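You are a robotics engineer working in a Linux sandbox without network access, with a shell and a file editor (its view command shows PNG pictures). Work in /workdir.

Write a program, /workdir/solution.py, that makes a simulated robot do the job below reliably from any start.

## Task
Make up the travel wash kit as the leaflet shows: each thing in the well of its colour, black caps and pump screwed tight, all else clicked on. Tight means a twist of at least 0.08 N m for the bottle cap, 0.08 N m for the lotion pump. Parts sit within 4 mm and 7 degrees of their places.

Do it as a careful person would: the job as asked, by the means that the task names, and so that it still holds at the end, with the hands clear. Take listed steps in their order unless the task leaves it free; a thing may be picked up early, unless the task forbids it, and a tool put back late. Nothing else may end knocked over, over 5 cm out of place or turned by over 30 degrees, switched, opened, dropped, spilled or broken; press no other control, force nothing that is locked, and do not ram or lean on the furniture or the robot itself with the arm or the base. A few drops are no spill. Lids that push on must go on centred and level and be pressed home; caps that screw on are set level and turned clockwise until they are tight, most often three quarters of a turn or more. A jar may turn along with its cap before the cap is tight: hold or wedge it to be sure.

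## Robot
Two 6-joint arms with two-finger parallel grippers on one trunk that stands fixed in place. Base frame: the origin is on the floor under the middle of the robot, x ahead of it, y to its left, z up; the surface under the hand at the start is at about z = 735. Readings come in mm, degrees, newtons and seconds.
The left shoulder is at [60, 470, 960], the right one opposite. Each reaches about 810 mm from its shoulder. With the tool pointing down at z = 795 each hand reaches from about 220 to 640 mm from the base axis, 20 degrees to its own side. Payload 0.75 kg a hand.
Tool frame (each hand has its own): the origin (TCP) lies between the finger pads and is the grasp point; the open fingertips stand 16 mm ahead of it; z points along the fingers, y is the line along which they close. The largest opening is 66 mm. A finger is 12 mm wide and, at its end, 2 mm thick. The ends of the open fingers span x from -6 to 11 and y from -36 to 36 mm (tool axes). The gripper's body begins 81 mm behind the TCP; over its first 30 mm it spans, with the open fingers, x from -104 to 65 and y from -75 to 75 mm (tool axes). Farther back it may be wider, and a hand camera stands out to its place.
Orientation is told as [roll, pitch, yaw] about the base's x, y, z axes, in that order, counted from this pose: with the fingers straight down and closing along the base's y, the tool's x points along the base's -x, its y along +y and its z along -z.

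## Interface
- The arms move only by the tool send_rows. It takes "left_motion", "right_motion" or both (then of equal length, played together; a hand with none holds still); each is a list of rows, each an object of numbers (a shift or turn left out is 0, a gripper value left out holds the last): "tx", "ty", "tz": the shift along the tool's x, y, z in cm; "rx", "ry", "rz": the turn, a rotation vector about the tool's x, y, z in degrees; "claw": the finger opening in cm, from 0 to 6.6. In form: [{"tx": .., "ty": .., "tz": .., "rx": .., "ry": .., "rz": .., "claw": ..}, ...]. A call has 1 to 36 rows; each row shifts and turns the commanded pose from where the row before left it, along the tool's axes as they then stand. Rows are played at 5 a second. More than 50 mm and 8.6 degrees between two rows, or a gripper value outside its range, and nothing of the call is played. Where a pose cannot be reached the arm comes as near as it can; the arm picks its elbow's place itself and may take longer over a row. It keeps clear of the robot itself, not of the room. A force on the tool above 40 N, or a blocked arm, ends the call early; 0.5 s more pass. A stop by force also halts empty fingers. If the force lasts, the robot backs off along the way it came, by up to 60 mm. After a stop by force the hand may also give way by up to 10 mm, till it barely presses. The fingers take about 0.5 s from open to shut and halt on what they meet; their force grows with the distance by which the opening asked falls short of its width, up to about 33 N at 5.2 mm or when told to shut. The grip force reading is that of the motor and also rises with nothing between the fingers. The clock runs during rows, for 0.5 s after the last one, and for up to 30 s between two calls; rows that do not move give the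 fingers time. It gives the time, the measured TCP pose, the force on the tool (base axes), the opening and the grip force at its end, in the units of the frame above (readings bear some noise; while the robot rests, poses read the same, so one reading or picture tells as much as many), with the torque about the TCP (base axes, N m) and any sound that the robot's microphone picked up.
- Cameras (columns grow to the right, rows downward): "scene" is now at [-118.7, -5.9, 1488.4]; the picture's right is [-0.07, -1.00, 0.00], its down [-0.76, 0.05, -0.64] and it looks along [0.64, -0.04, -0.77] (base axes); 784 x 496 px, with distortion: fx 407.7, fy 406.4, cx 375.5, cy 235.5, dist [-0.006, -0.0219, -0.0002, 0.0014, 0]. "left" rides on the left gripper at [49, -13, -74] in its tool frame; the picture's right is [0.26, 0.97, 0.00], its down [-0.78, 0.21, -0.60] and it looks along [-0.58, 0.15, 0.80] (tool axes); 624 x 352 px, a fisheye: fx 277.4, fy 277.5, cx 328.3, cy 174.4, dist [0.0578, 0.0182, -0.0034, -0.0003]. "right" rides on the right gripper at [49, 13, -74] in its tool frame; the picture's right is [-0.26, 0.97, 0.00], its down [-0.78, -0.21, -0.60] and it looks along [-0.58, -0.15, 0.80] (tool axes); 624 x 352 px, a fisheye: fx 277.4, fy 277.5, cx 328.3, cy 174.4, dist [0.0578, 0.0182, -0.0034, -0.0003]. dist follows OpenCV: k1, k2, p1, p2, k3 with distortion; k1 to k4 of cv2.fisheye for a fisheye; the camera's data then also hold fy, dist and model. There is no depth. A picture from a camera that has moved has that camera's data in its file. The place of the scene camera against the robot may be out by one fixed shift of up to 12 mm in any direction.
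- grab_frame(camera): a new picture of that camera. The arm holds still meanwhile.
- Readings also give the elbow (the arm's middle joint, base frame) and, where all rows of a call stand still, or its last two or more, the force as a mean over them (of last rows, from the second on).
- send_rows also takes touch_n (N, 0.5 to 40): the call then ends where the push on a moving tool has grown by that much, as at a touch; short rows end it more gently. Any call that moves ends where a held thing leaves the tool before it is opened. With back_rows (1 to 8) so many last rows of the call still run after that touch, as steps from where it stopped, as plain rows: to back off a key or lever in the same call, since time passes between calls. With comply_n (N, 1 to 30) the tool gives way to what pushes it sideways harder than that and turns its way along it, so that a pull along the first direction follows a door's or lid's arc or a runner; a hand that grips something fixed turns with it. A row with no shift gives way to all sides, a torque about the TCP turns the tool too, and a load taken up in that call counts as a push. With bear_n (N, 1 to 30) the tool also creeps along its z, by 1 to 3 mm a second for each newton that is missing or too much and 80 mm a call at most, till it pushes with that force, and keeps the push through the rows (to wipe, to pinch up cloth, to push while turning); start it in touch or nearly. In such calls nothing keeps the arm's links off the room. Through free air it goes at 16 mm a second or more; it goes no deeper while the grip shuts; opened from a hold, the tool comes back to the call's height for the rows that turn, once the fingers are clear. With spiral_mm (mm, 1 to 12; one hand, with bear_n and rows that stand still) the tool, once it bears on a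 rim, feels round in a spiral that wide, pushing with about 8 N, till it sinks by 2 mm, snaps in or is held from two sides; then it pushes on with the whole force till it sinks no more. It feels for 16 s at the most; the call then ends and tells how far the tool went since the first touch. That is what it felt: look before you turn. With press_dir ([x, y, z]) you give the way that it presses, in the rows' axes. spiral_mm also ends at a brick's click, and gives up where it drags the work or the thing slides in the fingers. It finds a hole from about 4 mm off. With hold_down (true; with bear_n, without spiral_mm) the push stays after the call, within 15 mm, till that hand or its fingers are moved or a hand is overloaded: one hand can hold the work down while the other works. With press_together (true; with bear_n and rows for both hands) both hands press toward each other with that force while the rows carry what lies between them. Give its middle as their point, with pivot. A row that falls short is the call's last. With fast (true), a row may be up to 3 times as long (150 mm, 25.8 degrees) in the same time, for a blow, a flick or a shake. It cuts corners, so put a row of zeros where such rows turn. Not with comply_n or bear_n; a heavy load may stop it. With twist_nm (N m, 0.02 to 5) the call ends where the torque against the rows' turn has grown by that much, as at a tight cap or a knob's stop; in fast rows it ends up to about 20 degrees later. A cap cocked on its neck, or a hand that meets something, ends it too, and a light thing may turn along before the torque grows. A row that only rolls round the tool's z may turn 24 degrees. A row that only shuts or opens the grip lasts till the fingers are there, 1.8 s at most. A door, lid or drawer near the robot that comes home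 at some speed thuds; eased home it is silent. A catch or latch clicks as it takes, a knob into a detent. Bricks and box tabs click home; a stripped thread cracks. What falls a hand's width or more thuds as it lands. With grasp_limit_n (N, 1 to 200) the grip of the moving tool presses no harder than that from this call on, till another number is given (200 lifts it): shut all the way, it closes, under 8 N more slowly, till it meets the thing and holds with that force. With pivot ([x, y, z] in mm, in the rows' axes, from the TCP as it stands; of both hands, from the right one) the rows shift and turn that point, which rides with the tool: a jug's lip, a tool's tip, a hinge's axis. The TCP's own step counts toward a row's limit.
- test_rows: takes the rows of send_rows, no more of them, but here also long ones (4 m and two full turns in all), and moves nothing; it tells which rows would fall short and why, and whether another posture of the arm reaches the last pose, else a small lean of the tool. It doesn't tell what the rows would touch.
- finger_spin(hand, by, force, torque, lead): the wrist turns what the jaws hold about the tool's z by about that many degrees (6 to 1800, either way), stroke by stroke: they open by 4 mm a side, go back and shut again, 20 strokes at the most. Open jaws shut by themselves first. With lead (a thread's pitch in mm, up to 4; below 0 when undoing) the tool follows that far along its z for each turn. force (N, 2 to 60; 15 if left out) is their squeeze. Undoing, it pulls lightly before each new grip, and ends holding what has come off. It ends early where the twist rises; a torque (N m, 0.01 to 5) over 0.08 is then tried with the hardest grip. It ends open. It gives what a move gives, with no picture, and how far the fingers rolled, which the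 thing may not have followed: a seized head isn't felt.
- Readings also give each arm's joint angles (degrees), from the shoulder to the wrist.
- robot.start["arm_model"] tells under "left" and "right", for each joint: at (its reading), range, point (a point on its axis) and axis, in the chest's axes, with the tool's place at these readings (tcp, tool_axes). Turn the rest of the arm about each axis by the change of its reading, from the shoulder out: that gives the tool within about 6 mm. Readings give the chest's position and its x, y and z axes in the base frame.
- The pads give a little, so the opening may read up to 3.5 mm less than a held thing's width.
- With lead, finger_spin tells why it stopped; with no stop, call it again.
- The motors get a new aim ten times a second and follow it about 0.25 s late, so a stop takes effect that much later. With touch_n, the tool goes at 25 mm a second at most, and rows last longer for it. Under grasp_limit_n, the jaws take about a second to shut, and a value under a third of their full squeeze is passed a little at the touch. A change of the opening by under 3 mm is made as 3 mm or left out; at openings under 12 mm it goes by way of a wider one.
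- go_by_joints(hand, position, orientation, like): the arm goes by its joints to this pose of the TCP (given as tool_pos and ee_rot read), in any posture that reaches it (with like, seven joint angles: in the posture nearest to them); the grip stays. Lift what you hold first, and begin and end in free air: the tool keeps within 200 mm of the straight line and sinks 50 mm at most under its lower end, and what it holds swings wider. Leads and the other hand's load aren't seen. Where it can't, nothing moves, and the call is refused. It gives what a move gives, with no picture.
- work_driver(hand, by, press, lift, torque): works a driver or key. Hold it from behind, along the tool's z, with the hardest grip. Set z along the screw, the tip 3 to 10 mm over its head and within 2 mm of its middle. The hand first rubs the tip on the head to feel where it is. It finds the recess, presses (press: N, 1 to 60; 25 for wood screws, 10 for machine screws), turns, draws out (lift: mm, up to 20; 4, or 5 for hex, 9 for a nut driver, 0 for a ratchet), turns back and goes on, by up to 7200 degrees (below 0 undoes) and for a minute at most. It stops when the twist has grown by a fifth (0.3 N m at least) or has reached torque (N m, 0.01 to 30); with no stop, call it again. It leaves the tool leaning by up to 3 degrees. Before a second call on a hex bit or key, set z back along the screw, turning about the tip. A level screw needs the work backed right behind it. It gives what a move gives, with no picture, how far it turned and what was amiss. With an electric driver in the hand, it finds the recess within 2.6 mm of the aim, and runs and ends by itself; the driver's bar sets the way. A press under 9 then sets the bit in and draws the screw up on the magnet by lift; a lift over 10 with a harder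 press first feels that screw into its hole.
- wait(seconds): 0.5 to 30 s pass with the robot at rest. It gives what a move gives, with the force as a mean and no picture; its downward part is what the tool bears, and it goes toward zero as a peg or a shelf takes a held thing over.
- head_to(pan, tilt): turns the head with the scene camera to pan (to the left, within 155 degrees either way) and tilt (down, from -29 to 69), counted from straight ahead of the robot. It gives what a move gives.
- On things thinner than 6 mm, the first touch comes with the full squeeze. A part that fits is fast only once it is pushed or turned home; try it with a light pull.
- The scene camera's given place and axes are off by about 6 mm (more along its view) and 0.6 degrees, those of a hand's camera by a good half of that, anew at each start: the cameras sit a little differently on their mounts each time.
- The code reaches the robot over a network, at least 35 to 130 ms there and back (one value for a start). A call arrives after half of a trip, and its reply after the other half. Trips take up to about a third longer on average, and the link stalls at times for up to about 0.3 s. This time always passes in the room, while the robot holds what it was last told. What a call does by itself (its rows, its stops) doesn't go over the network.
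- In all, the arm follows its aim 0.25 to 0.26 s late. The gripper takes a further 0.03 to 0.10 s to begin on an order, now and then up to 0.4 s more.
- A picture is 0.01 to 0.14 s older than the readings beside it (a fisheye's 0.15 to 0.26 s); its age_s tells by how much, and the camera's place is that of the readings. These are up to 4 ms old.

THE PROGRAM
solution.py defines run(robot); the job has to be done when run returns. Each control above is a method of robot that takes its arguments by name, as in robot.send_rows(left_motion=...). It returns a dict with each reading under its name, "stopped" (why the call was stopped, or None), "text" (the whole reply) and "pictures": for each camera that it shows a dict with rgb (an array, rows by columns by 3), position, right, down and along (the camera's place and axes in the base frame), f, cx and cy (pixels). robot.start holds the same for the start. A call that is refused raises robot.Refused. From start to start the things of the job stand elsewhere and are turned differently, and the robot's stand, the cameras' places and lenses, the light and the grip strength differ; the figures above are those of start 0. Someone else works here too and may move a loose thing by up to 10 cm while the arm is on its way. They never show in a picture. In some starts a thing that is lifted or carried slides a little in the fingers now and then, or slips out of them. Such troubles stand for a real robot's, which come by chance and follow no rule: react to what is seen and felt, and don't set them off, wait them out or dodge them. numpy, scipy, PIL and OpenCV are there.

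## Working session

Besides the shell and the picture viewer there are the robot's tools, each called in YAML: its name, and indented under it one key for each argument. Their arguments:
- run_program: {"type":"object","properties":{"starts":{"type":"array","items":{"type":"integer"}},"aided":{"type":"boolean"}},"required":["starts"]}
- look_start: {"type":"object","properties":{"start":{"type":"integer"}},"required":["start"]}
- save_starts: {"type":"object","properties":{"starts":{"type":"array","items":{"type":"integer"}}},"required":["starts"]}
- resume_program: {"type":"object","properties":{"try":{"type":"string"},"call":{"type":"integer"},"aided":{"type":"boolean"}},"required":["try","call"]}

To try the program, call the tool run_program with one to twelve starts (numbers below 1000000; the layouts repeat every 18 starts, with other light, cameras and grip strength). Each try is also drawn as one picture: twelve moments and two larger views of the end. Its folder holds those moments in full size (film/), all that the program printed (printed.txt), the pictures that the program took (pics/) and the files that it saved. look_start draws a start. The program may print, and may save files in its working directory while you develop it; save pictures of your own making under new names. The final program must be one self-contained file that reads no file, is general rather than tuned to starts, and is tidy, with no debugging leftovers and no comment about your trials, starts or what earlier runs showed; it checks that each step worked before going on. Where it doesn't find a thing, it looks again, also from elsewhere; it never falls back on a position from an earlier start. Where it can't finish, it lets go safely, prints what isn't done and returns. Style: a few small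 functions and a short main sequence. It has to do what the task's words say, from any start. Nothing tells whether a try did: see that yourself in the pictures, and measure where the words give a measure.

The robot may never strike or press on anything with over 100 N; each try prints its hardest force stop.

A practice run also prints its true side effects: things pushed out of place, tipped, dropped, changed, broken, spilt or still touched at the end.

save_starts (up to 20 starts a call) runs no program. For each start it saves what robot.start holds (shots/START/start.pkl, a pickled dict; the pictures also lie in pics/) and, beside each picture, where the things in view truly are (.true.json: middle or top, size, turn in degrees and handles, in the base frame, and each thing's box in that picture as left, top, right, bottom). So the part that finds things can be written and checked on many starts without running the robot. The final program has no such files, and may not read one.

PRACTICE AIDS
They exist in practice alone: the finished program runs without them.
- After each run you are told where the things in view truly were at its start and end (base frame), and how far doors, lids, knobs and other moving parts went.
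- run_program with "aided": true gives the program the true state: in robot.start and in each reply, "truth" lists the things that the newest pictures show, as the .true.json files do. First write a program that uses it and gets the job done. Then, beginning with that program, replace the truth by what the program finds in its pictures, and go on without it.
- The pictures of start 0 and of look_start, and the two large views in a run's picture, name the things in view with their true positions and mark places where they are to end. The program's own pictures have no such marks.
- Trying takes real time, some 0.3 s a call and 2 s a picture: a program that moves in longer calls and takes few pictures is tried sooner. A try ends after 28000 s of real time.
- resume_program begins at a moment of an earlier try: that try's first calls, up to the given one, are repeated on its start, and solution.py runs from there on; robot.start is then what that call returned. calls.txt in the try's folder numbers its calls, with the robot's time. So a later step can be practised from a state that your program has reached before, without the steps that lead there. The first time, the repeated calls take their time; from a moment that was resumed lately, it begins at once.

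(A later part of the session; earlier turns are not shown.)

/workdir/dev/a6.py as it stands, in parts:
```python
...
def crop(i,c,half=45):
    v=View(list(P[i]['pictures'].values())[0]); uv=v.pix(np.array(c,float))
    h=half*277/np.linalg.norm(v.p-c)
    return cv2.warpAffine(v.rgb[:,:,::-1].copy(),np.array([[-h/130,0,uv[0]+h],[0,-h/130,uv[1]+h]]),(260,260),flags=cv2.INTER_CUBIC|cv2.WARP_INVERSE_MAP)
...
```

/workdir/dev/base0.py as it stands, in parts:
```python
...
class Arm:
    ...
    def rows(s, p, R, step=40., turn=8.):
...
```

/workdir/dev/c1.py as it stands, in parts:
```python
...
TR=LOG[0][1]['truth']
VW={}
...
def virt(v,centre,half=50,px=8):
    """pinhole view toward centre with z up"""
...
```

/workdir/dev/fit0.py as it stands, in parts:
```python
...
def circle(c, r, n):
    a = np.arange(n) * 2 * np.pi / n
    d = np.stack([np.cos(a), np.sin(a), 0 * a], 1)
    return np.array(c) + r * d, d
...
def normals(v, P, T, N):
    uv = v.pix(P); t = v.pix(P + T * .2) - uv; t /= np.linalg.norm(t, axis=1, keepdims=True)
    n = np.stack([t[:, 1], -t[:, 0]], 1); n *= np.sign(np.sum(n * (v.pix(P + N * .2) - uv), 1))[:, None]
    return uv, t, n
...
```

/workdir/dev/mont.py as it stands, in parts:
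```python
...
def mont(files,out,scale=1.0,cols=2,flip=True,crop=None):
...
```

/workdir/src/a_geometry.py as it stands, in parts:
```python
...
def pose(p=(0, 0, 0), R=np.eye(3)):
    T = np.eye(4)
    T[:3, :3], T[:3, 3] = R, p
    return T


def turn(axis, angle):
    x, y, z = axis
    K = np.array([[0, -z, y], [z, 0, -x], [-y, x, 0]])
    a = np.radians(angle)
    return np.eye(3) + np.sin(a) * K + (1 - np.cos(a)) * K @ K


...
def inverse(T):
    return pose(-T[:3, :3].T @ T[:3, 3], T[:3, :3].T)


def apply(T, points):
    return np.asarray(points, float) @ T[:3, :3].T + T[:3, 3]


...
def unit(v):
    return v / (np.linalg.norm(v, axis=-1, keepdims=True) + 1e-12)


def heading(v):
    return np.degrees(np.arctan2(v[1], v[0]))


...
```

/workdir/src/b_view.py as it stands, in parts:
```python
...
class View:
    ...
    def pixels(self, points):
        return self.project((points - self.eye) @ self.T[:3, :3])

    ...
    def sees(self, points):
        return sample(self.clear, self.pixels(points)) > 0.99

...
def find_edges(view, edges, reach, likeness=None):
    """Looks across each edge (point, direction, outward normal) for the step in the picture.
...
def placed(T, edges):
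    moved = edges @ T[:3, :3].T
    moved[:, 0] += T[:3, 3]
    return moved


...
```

View /workdir/tmp/m1.png

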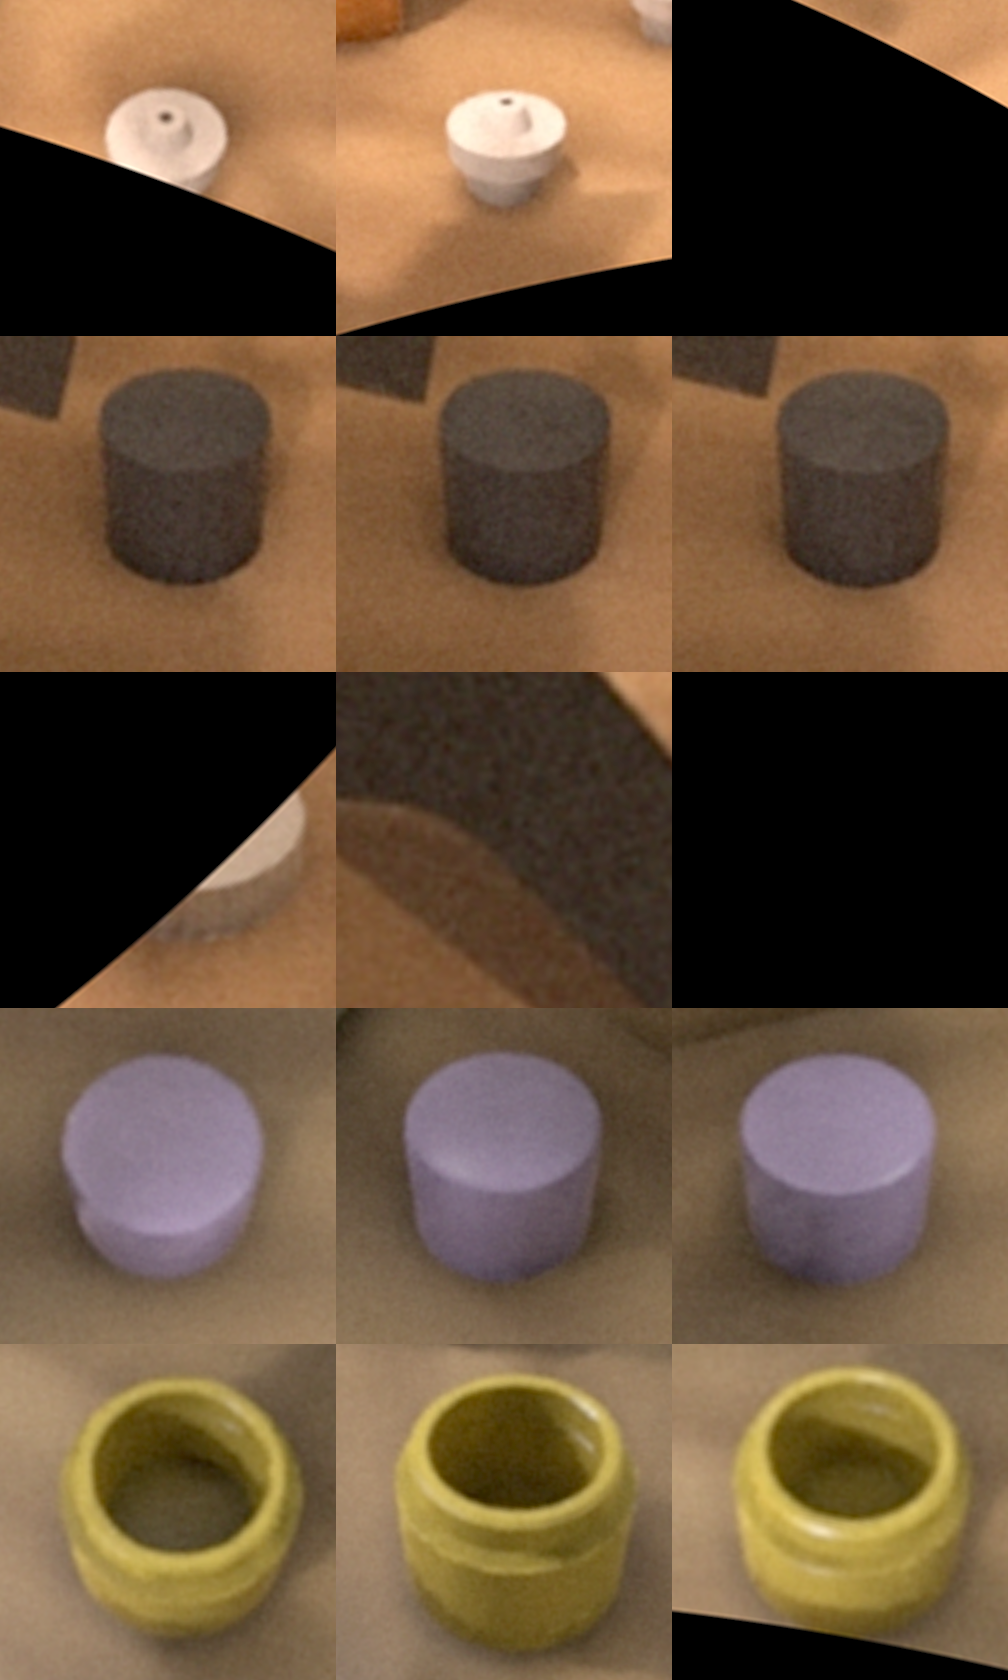

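View /workdir/tmp/m.png

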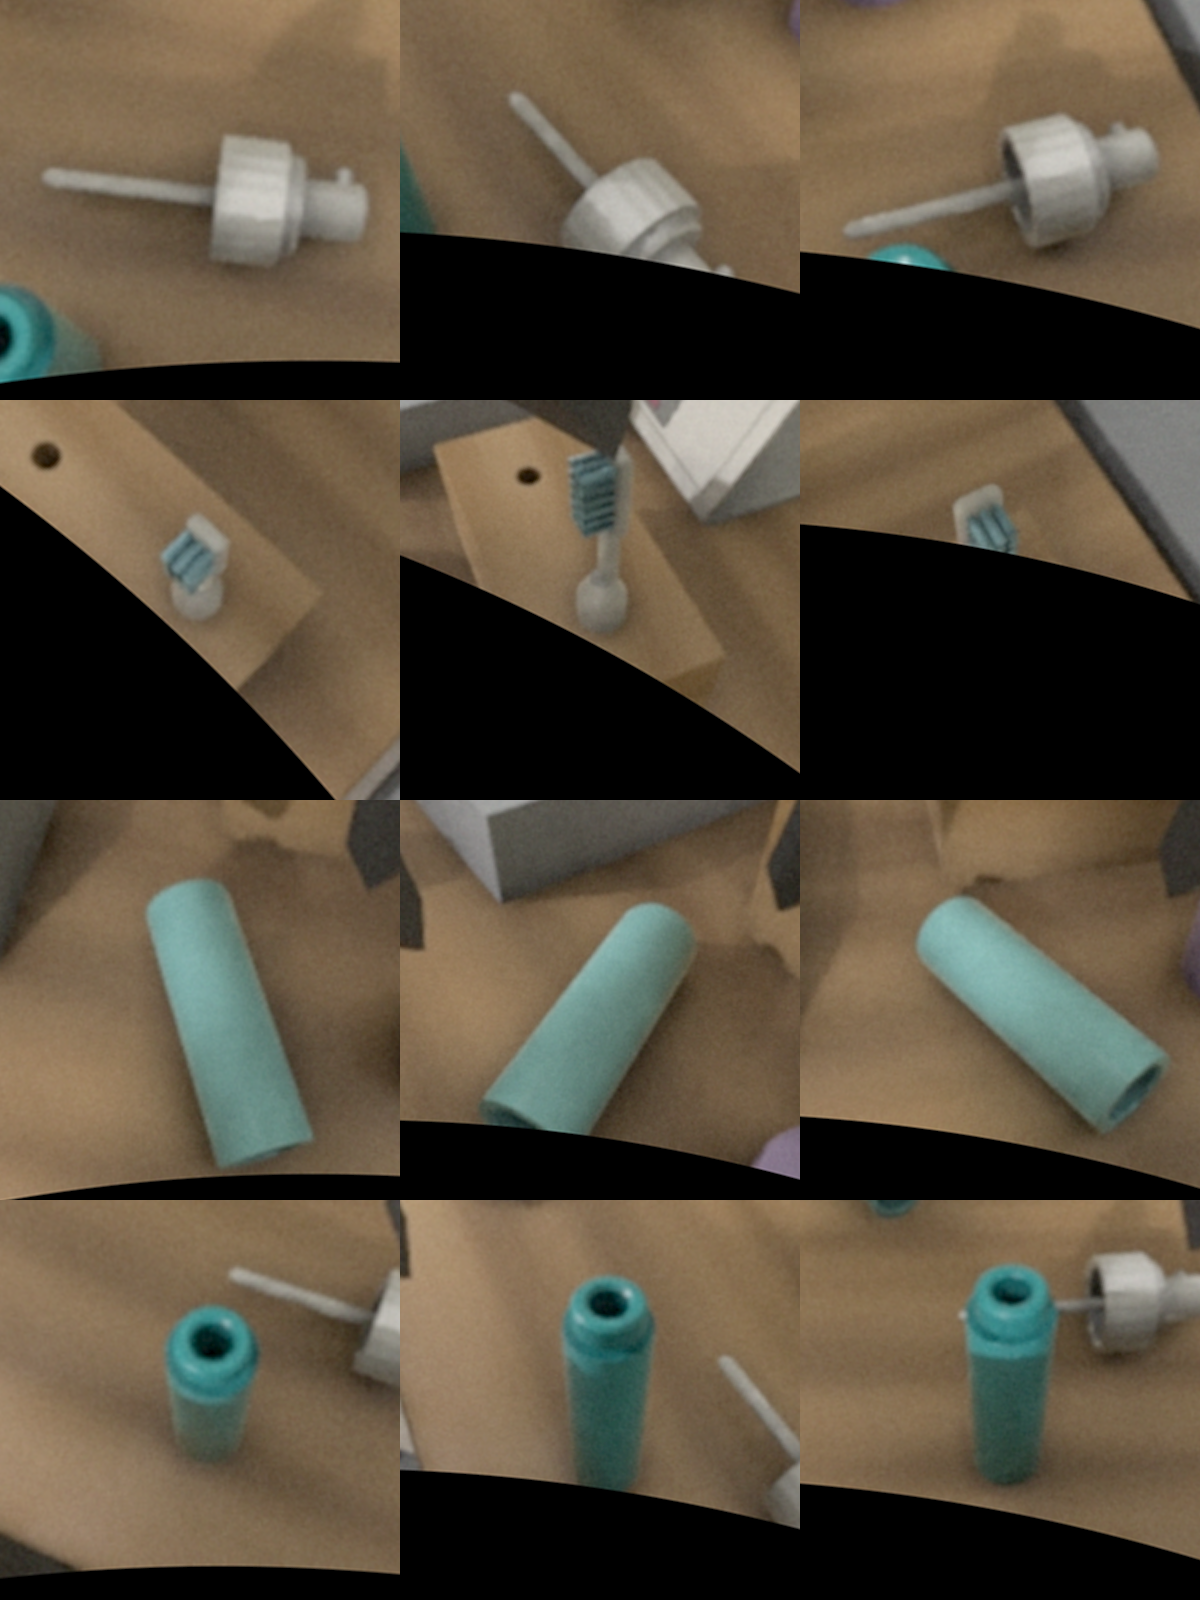

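```bash
cd /workdir
cat > src/e_solid.py <<'EOF'
# ---------------------------------------------------------------- shapes

class Solid:
    """A stack of rings (z, half width[, corner radius[, half depth, shift along y]]) with a bore (radius, floor z)."""

    def __init__(self, *rings, bore=None):
        self.rings = np.array([(*r, *(r[1], r[1], 0)[len(r) - 2:]) for r in rings], float)
        self.bore = bore
        self.low, self.high = self.rings[[0, -1], 0]
        self.radius = self.rings[:, 1].max()
        inner = [(self.high, *[bore[0]] * 3, 0), (bore[1], *[bore[0]] * 3, 0)] if bore else []
        rings = np.array([(self.low, 0, 0, 0, 0), *self.rings, *inner, (bore[1] if bore else self.high, 0, 0, 0, 0)])
        z, half, corner, depth, shift = rings.T[..., None]
        a = np.radians(np.arange(3.75, 360, 7.5))
        x = (half - corner) * np.sign(np.cos(a)) + corner * np.cos(a)
        y = (depth - corner) * np.sign(np.sin(a)) + corner * np.sin(a) + shift
        self.corners = V = np.stack([x, y, z + 0 * x], -1)
        W = np.roll(V, -1, 1)
        N = unit(np.cross(W[1:] - V[:-1], V[1:] - W[:-1]))
        around = np.stack([V[1:-1], W[1:-1], N[:-1], N[1:]], 2)
        upward = np.stack([V[:-1], V[1:], np.roll(N, 1, 1), N], 2)
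        self.edges = np.vstack([around.reshape(-1, 4, 3), upward.reshape(-1, 4, 3)])

    def distance(self, points):
        """Roughly how far points lie outside; below 0 inside."""
        z = points[..., 2]
        levels = self.rings[:, 0] + 1e-4 * np.arange(len(self.rings))
        half, corner, depth, shift = (np.interp(z, levels, column) for column in self.rings.T[1:])
        dx, dy = abs(points[..., 0]) - half + corner, abs(points[..., 1] - shift) - depth + corner
        side = np.hypot(np.maximum(dx, 0), np.maximum(dy, 0)) + np.minimum(np.maximum(dx, dy), 0) - corner
        end = np.maximum(self.low - z, z - self.high)
        return np.where((side > 0) & (end > 0), np.hypot(side, end), np.maximum(side, end))

    def outline(self, eye):
        """The contours and sharp rims in sight from eye, as points, directions and outward normals."""
        a, b, n, m = self.edges.swapaxes(0, 1)
        facing = np.sum(n * (eye - a), 1) > 0, np.sum(m * (eye - a), 1) > 0
        convex = np.sum(np.cross(n, m) * (b - a), 1) > 0
        rim = facing[0] & facing[1] & (np.sum(n * m, 1) < 0.2) & convex
        a, b, n, m = self.edges[(facing[0] != facing[1]) | rim].swapaxes(0, 1)
        counts = np.ceil(np.linalg.norm(b - a, axis=1) / 2.5).astype(int)
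        index = np.repeat(np.arange(len(a)), counts)
        share = (np.arange(len(index)) - (np.cumsum(counts) - counts)[index] + 0.5) / counts[index]
        edges = np.stack([a[index] + share[:, None] * (b - a)[index], unit(b - a)[index], unit(n + m)[index]], 1)
        rays = edges[:, :1] + unit(eye - edges[:, :1]) * np.geomspace(0.8, 70, 22)[:, None]
        return edges[(self.distance(rays) > -0.25).all(1)]

    def hull(self):
        return self.corners[1:len(self.rings) + 1, ::4].reshape(-1, 3)
EOF
cat > dev/c3.py <<'EOF'
exec(open('dev/c1.py').read().split("if __name__=='__main__':\n    print({")[0])
def bottle(p):
    h,c,top,rt,rb,neck,H,bore=p
    return Solid((0,h-rb,max(c-rb,.3)),(.29*rb,h-.29*rb,c-.29*rb),(rb,h,c),(top-rt,h,c),(top-.29*rt,h-.29*rt,c-.29*rt),(top,h-rt,max(c-rt,.3)),(top,neck),(H-.7,neck),(H,neck-.7),bore=(bore,60))
def cyl(p): return Solid((0,p[0]),(p[1],p[0]))
def pot(p):
    r,h,neck,H,bore=p
    return Solid((0,r-1),(1,r),(h-.7,r),(h,r-.7),(h,neck),(H-.7,neck),(H,neck-.7),bore=(bore,5))
def nozzle(p):
    r0,r1,h0,r,h1,s0,s1,H=p
    return Solid((0,r0),(h0,r1),(h0,r),(h1,r),(h1,s0),(H,s1))
def pump(p):
    t,L,r,h,r2,h2,r3,H=p
    return Solid((-L,t/2),(-L+1,t),(0,t),(0,r),(h,r),(h,r2),(h2,r2),(h2,r3),(H,r3))
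def balm(p):
    r,h,r2,H=p
    return Solid((0,r),(h,r),(h,r2),(H-1,r2),(H,r2-1))
def up(n,k=0):
    t=[t for t in TR if t['name']==n][k]; return pose([*t['centre'][:2],735],turn(Z,t['yaw']))
U=(3,3,.5,.3,.3,0); UB=(3,3,.5,.3,.3,5); LY=(3,3,5,8,8,0)
JOBS={'shampoo bottle':(bottle,[17,4,66,3,2,10.3,78,7.4],up('shampoo bottle'),UB),
'conditioner bottle':(bottle,[17,4,66,3,2,10.3,78,7.4],up('conditioner bottle'),UB),
'lotion bottle':(bottle,[17,4,66,3,2,12,78,7.4],up('lotion bottle'),UB),
'bottle cap':(cyl,[14,25],up('bottle cap'),U),'pot lid':(cyl,[19.5,11],up('pot lid',1),U),'pump cover':(cyl,[15.5,24],up('pump cover'),U),
'day cream pot':(pot,[19,23,16.5,31,13.5],up('day cream pot'),U),'night cream pot':(pot,[19,23,16.5,31,13.5],up('night cream pot'),U),
'toothbrush handle':(pot,[10,62,8,71,3.5],up('toothbrush handle'),U),'lip balm':(balm,[10,15,10,62],up('lip balm'),U),
'bottle nozzle':(nozzle,[6,7,8,9.5,12,3.5,2,17],up('bottle nozzle',1),U),
'lotion pump':(pump,[2,42,15.5,17,12,21,7.3,37],pose([298,-335,750.5],turn(Z,-93)@turn(Y,90)),LY),
'tube':(cyl,[11,65],pose([432,-235,746],turn(Z,195)@turn(Y,90)),(8,8,8,10,10,0))}
def show(views,S,T,half,px):
    ims=[]
    for v in views:
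        im,proj=virt(v,apply(T,[0,0,(S.low+S.high)/2]),half,px); im=np.clip((im/255.)**.7*255,0,255).astype(np.uint8)
        for u in proj(placed(T,S.outline(apply(inverse(T),v.eye)))[:,0]): cv2.circle(im,(round(u[0]*16),round(u[1]*16)),12,(255,0,0),-1,cv2.LINE_AA,4)
        ims.append(im)
    return ims
def measure(name):
    mk,p0,T0,sp=JOBS[name]; p0=np.array(p0,float); p=p0.copy()
    views=[v for vs in VW.values() for v in vs if v.sees(apply(T0,[[0,0,12.]]))[0] and np.linalg.norm(v.eye-T0[:3,3])<(240 if name!='tube' else 200)]
    views=sorted(views,key=lambda v:np.linalg.norm(v.eye-T0[:3,3]))[:7]
    S=mk(p)
    Ts=[fit([v],S.outline,T0,sp,(8,6,4,3,2))[0] for v in views]
    T,sh,n=fit(views,S.outline,T0,sp,(8,6,4,3,2))
    Ts=[T]*len(views)
    for reach in (4,3,2,2,2):
        S=mk(p); rows=[];rr=[]
        Ts=[fit([v],S.outline,T,(.5,.5,.3,.2,.2,1) if sp[3]<1 else (.5,.5,.5,.5,.5,0),(reach,2))[0] for v in views]
        for k,(v,Tv) in enumerate(zip(views,Ts)):
            eye=apply(inverse(Tv),v.eye); E=S.outline(eye); uv,nn,_,ok=find_edges(v,placed(Tv,E),reach)
            E=E[ok];uv=uv[ok];nn=nn[ok]; P=v.pixels(apply(Tv,E[:,0])); r=np.sum((P-uv)*nn,1); J=[]
            for i in range(len(p)):
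                E2=mk(p+.1*np.eye(len(p))[i]).outline(eye); j=np.argmin(np.linalg.norm(E[:,None,0]-E2[None,:,0],axis=2)+3*(1-abs(E[:,1]@E2[:,1].T)),1)
                d=np.sum((v.pixels(apply(Tv,E2[j,0]))-P)*nn,1)/.1; J.append(np.where(abs(d)<6,d,0))
            Jp=np.zeros((len(r),3*len(views)+3))
            for i in range(3): Jp[:,3*k+i]=Jp[:,-3+i]=np.sum((v.pixels(apply(Tv,E[:,0]+.1*np.eye(3)[i]))-P)*nn,1)/.1
            rows.append(np.c_[np.array(J).T,Jp]); rr.append(r)
        J=np.vstack(rows); r=np.concatenate(rr); w=1/(1+(r/.6)**2)/.5
        prior=np.r_[np.ones(len(p))/1.5**2,np.ones(3*len(views))/.3**2,np.array(sp[:3])**-2.]
        d=-np.linalg.solve(J.T@(J*w[:,None])+np.diag(prior),J.T@(r*w)+prior*np.r_[p-p0,np.zeros(len(prior)-len(p))])
        p+=d[:len(p)]; T,sh,n=fit(views,mk(p).outline,T0 if sp[3]<1 else T,sp,(4,3,2))
    print(name,len(views),'p',p,'pos',T[:3,3],'d',T[:3,3]-T0[:3,3],'yaw',round(heading(T[:3,0]),1),T[:3,2],'share',round(sh,2),'rms',round(np.median(abs(r)),2))
    S=mk(p); half=max(S.high-S.low,2*S.radius)*.5+9
    return sum([show([v],S,Tv,half,160/half) for v,Tv in list(zip(views,Ts))[:4]],[])
if __name__=='__main__':
    ims=[]
    for n in (sys.argv[1].split(',') if len(sys.argv)>1 else JOBS):
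        m=measure(n); ims+=m+[m[0]*0]*(4-len(m))
    mont(ims,'tmp/m.png',1,4,False)
EOF
time python3 dev/c3.py "shampoo bottle,lotion bottle,bottle nozzle,pot lid"
```

```text
shampoo bottle 3 p [16.85  3.87 65.98  1.99  2.29 10.21 77.85  7.47] pos [376.9  337.15 735.57] d [ 0.9  -0.85  0.57] yaw 162.5 [-0.01  0.    1.  ] share 0.53 rms 0.67
lotion bottle 7 p [17.19  5.75 66.46  5.69  4.24 11.79 78.08  7.21] pos [342.63 -45.13 735.67] d [ 1.63 -1.13  0.67] yaw -144.9 [-0.01 -0.    1.  ] share 0.64 rms 0.45
bottle nozzle 7 p [ 6.49  8.19  6.6   9.7  12.33  2.77  0.19 17.77] pos [413.84  95.53 735.34] d [ 2.84 -0.47  0.34] yaw 122.0 [-0.01  0.    1.  ] share 0.47 rms 0.27
pot lid 4 p [19.23 10.83] pos [577.   204.31 734.63] d [ 2.   -2.69 -0.37] yaw 82.0 [ 0. -0.  1.] share 0.39 rms 0.67
real	0m4.185s
user	0m4.337s
sys	0m0.455s
```

View /workdir/tmp/m.png

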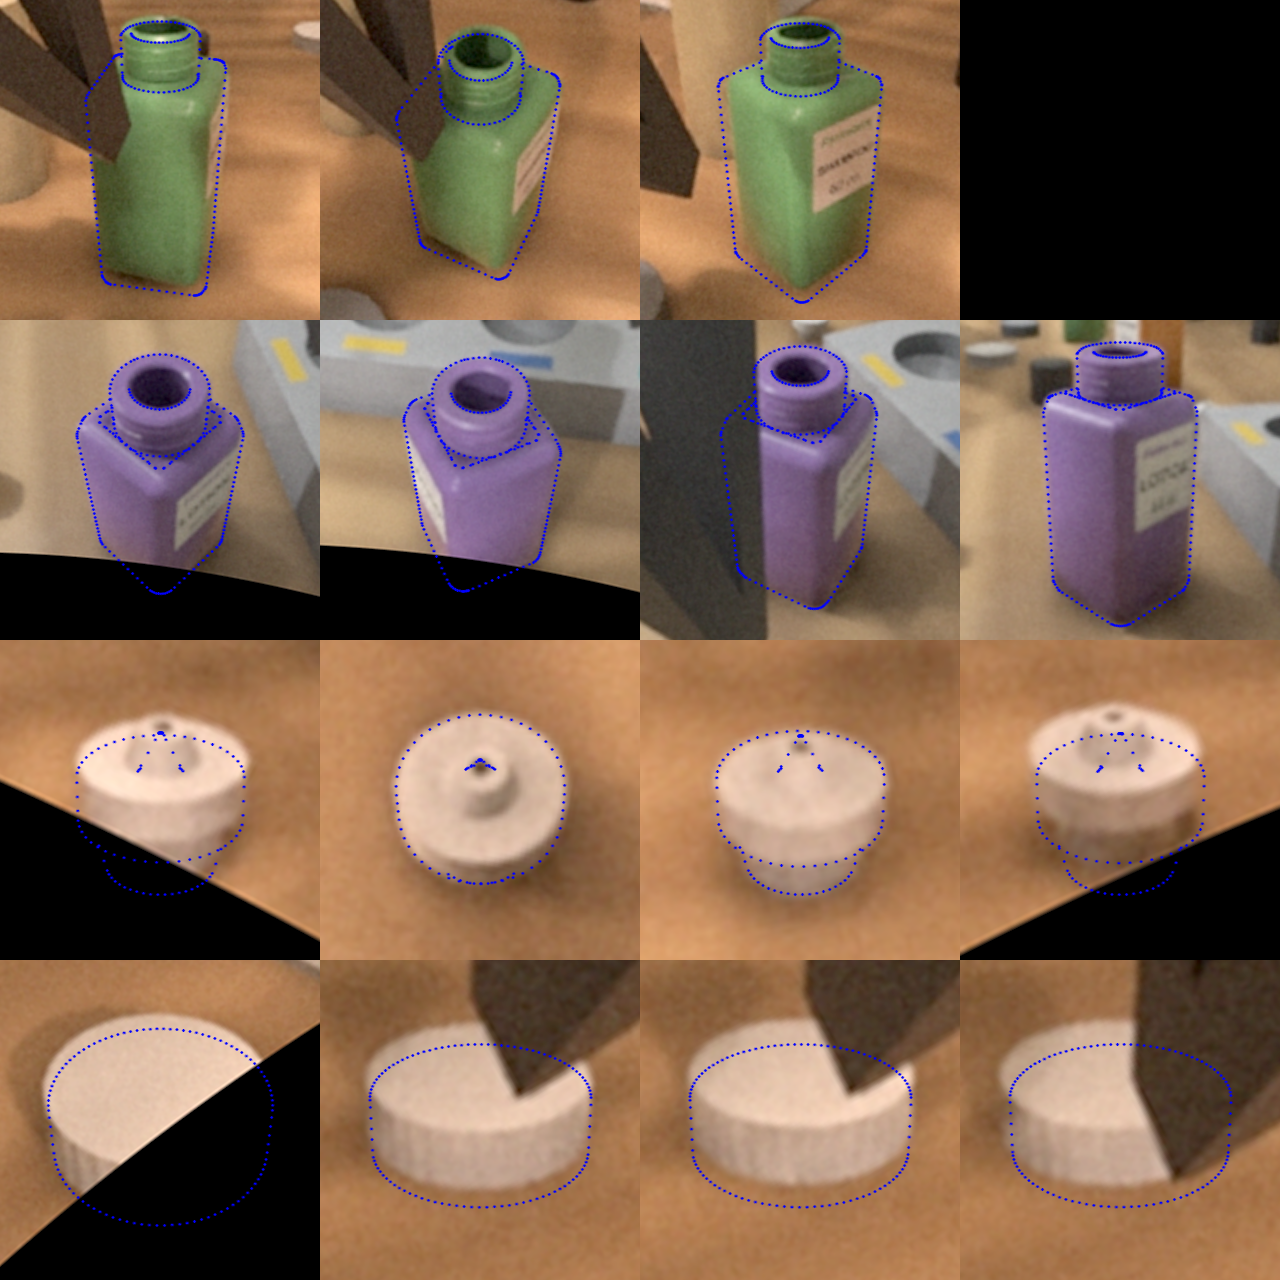

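```bash
cd /workdir && sed -i 's/convex = np.sum(np.cross(n, m) \* (b - a), 1) > 0/convex = np.sum(np.cross(m, n) * (b - a), 1) > 0/; s/upward = np.stack(\[V\[:-1\], V\[1:\], np.roll(N, 1, 1), N\], 2)/upward = np.stack([V[1:], V[:-1], np.roll(N, 1, 1), N], 2)/' src/e_solid.py && python3 - <<'EOF'
s=open('dev/c3.py').read()
a=s.index("    Ts=[fit([v],S.outline,T0,sp,(8,6,4,3,2))"); b=s.index("    S=mk(p); half=")
s=s[:a]+'''    sp=(4,4,4)+sp[3:]
    Ts=[fit([v],S.outline,T0,sp,(12,10,8,6,4,3,2)) for v in views]
    keep=[i for i,t in enumerate(Ts) if t[1]>.45 and t[2]>40]; views=[views[i] for i in keep]; Ts=[Ts[i][0] for i in keep]
    for reach in (4,3,2,2,2):
        S=mk(p); rows=[];rr=[]
        F=[fit([v],S.outline,T,(2,2,2,.1,.1,1) if sp[3]<1 else (2,2,2,1,1,0),(reach,2)) for v,T in zip(views,Ts)]; Ts=[f[0] for f in F]
        for k,(v,Tv) in enumerate(zip(views,Ts)):
            eye=apply(inverse(Tv),v.eye); E=S.outline(eye); uv,nn,_,ok=find_edges(v,placed(Tv,E),reach)
            E=E[ok];uv=uv[ok];nn=nn[ok]; P=v.pixels(apply(Tv,E[:,0])); r=np.sum((P-uv)*nn,1); J=[]
            for i in range(len(p)):
                E2=mk(p+.1*np.eye(len(p))[i]).outline(eye); j=np.argmin(np.linalg.norm(E[:,None,0]-E2[None,:,0],axis=2)+3*(1-abs(E[:,1]@E2[:,1].T)),1)
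                d=np.sum((v.pixels(apply(Tv,E2[j,0]))-P)*nn,1)/.1; J.append(np.where(abs(d)<6,d,0))
            Jp=np.zeros((len(r),3*len(views)))
            for i in range(3): Jp[:,3*k+i]=np.sum((v.pixels(apply(Tv,E[:,0]+.1*np.eye(3)[i]))-P)*nn,1)/.1
            rows.append(np.c_[np.array(J).T,Jp]); rr.append(r)
        J=np.vstack(rows); r=np.concatenate(rr); w=1/(1+(r/.6)**2)/.5
        sg=np.ones(len(p))*1.5; sg[FIX[mk]]=.03
        prior=np.r_[sg**-2,np.ones(3*len(views))/5**2]
        d=-np.linalg.solve(J.T@(J*w[:,None])+np.diag(prior),J.T@(r*w)+prior*np.r_[p-p0,np.zeros(len(prior)-len(p))])
        p+=d[:len(p)]
    print(name,len(views),'p',p,'share',np.array([f[1] for f in F]),'rms',round(np.median(abs(r)),2))
    print('   ',*[v.side[0]+str(T[:3,3]-T0[:3,3]) for v,T in zip(views,Ts)])
'''+s[b:]
s=s.replace("def show(","FIX={bottle:[0],cyl:[0],pot:[0],nozzle:[3],pump:[2],balm:[0]}\ndef show(")
open('dev/c3.py','w').write(s)
EOF
time python3 dev/c3.py "shampoo bottle,conditioner bottle,lotion bottle,bottle nozzle,pot lid"
```

```text
shampoo bottle 3 p [17.    4.04 67.09  3.89  2.06 10.6  79.23  7.29] share [0.78 0.84 0.86] rms 0.35
    l[ 7.25 -0.5  -1.71] l[ 6.55 -0.98 -3.96] l[ 9.18  1.37 -2.6 ]
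conditioner bottle 7 p [17.    4.55 65.9   4.2   2.45 10.26 77.67  6.89] share [0.91 0.73 0.83 0.84 0.77 0.78 0.95] rms 0.29
    l[7.02 0.47 1.56] l[ 6.    0.45 -4.35] l[ 5.17 -0.87 -0.61] l[ 3.41 -0.37  0.26] l[ 5.85  2.55 -0.73] l[4.39 1.81 1.5 ] l[ 2.93  2.44 -0.71]
lotion bottle 7 p [17.    5.4  65.96  4.26  4.73 12.19 77.86  7.04] share [0.91 0.87 0.9  0.82 0.85 0.84 0.92] rms 0.3
    r[ 1.31  0.03 -0.89] r[ 2.43 -1.87 -0.99] r[ 1.6  -0.36 -1.25] r[1.48 0.11 0.03] r[ 0.98 -1.09  0.01] r[ 2.5  -0.88 -1.32] l[1.4  0.34 2.41]
bottle nozzle 7 p [ 6.23  7.68  6.63  9.5  11.57  4.19  1.3  16.76] share [0.89 0.72 0.85 0.9  0.62 0.82 0.72] rms 0.19
    l[-1.36  1.24  5.77] l[ 2.02 -3.83  6.7 ] l[-1.84 -0.08  5.62] l[-1.32  1.26  7.06] l[-0.43 -2.08  6.06] l[-1.79  2.23  6.16] l[-1.05 -0.97  6.89]
pot lid 4 p [19.5  10.89] share [0.97 0.98 1.   0.98] rms 0.09
    l[ 3.96 -3.58  1.34] l[ 4.38 -3.47  2.65] l[ 4.06 -3.9   2.85] l[ 2.94 -2.43  3.74]
real	0m5.418s
user	0m4.656s
sys	0m0.558s
```

View /workdir/tmp/m.png

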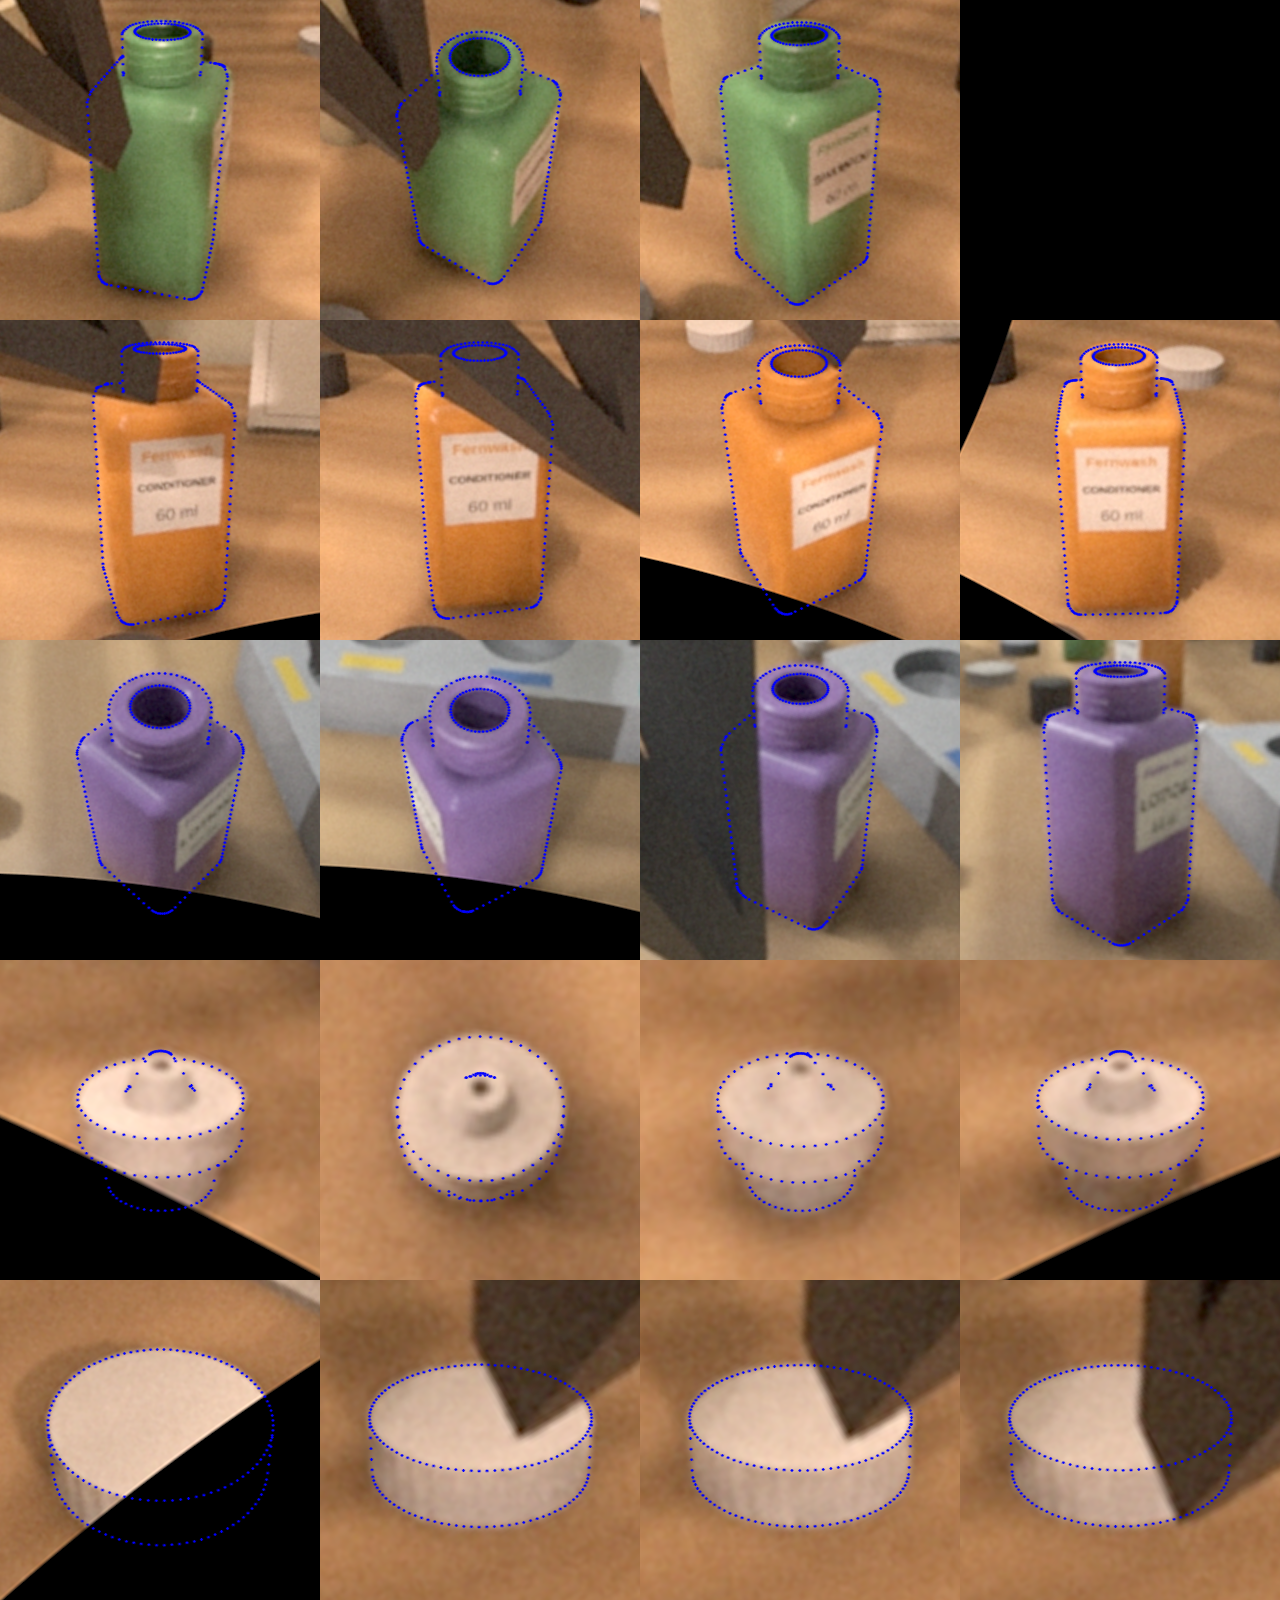

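```bash
cd /workdir && python3 dev/c3.py "bottle cap,pump cover,night cream pot" >/dev/null; python3 dev/c3.py "bottle cap,pump cover,night cream pot"; python3 dev/c3.py "day cream pot,toothbrush handle,lip balm,lotion pump,tube"
```

```text
bottle cap 5 p [14. 25.] share [0.88 0.97 0.99 0.96 0.98] rms 0.15
    l[ 2.83 -2.73 -0.45] l[ 5.75 -2.96  0.84] l[ 5.89 -2.53  1.05] l[ 6.13 -2.32  0.83] l[ 3.37 -1.08 -0.87]
pump cover 5 p [15.5  24.25] share [0.92 0.92 0.94 0.9  0.95] rms 0.27
    r[ 2.13  2.82 -1.96] r[ 3.47 -0.84 -2.54] r[ 2.09  1.05 -3.16] r[ 2.37 -1.11 -3.71] r[ 3.55 -1.82 -2.36]
night cream pot 4 p [19.   25.55 16.35 31.46 13.61] share [0.84 0.89 0.93 0.85] rms 0.24
    r[ 2.16  0.43 -2.35] r[ 4.95 -2.5  -2.34] r[ 2.93 -1.8  -2.28] r[-0.11  3.77 -1.04]
day cream pot 7 p [19.   22.95 16.23 29.7  13.28] share [0.89 0.92 0.94 0.95 0.94 0.85 0.96] rms 0.22
    r[ 1.59 -0.67  1.69] r[ 1.61 -1.02  0.83] r[ 2.84 -1.36  0.34] r[ 1.88 -1.97  1.4 ] r[1.09 0.37 1.88] r[ 2.22 -2.58  1.65] r[ 2.86 -1.2   0.63]
toothbrush handle 4 p [ 9.98 65.74  8.23 71.23  4.26] share [0.83 0.89 0.89 0.94] rms 0.33
    r[ 3.51  3.22 -6.  ] r[ 5.61 -2.54 -3.92] r[ 1.64  4.71 -4.85] r[ 2.76 -1.19 -3.87]
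lip balm 6 p [ 9.99 13.78 10.   63.78] share [0.77 0.7  0.68 0.77 0.86 0.69] rms 0.37
    r[ 1.32  1.24 -4.53] r[ 4.21 -2.23 -3.82] r[ 2.16 -2.18 -1.9 ] r[ -3.04   6.81 -15.53] r[-0.65  2.24 -7.97] r[  7.2    7.26 -11.97]
lotion pump 6 p [ 1.97 42.54 15.5  16.13 12.2  20.41  6.95 36.48] share [0.92 0.86 0.81 0.89 0.81 0.69] rms 0.25
    r[ 1.93  1.36 -1.4 ] r[ 2.64  0.81 -2.65] r[ 2.25 -0.8   0.01] r[ 1.46 -0.3   0.08] r[ 1.7  -1.09  0.04] r[ 7.25 -3.28 -4.21]
tube 3 p [11.   63.65] share [0.46 0.48 0.86] rms 0.33
    r[-1.36  3.77 -4.21] r[-5.79 -2.16 -0.02] r[-10.15  -4.56   4.78]
```

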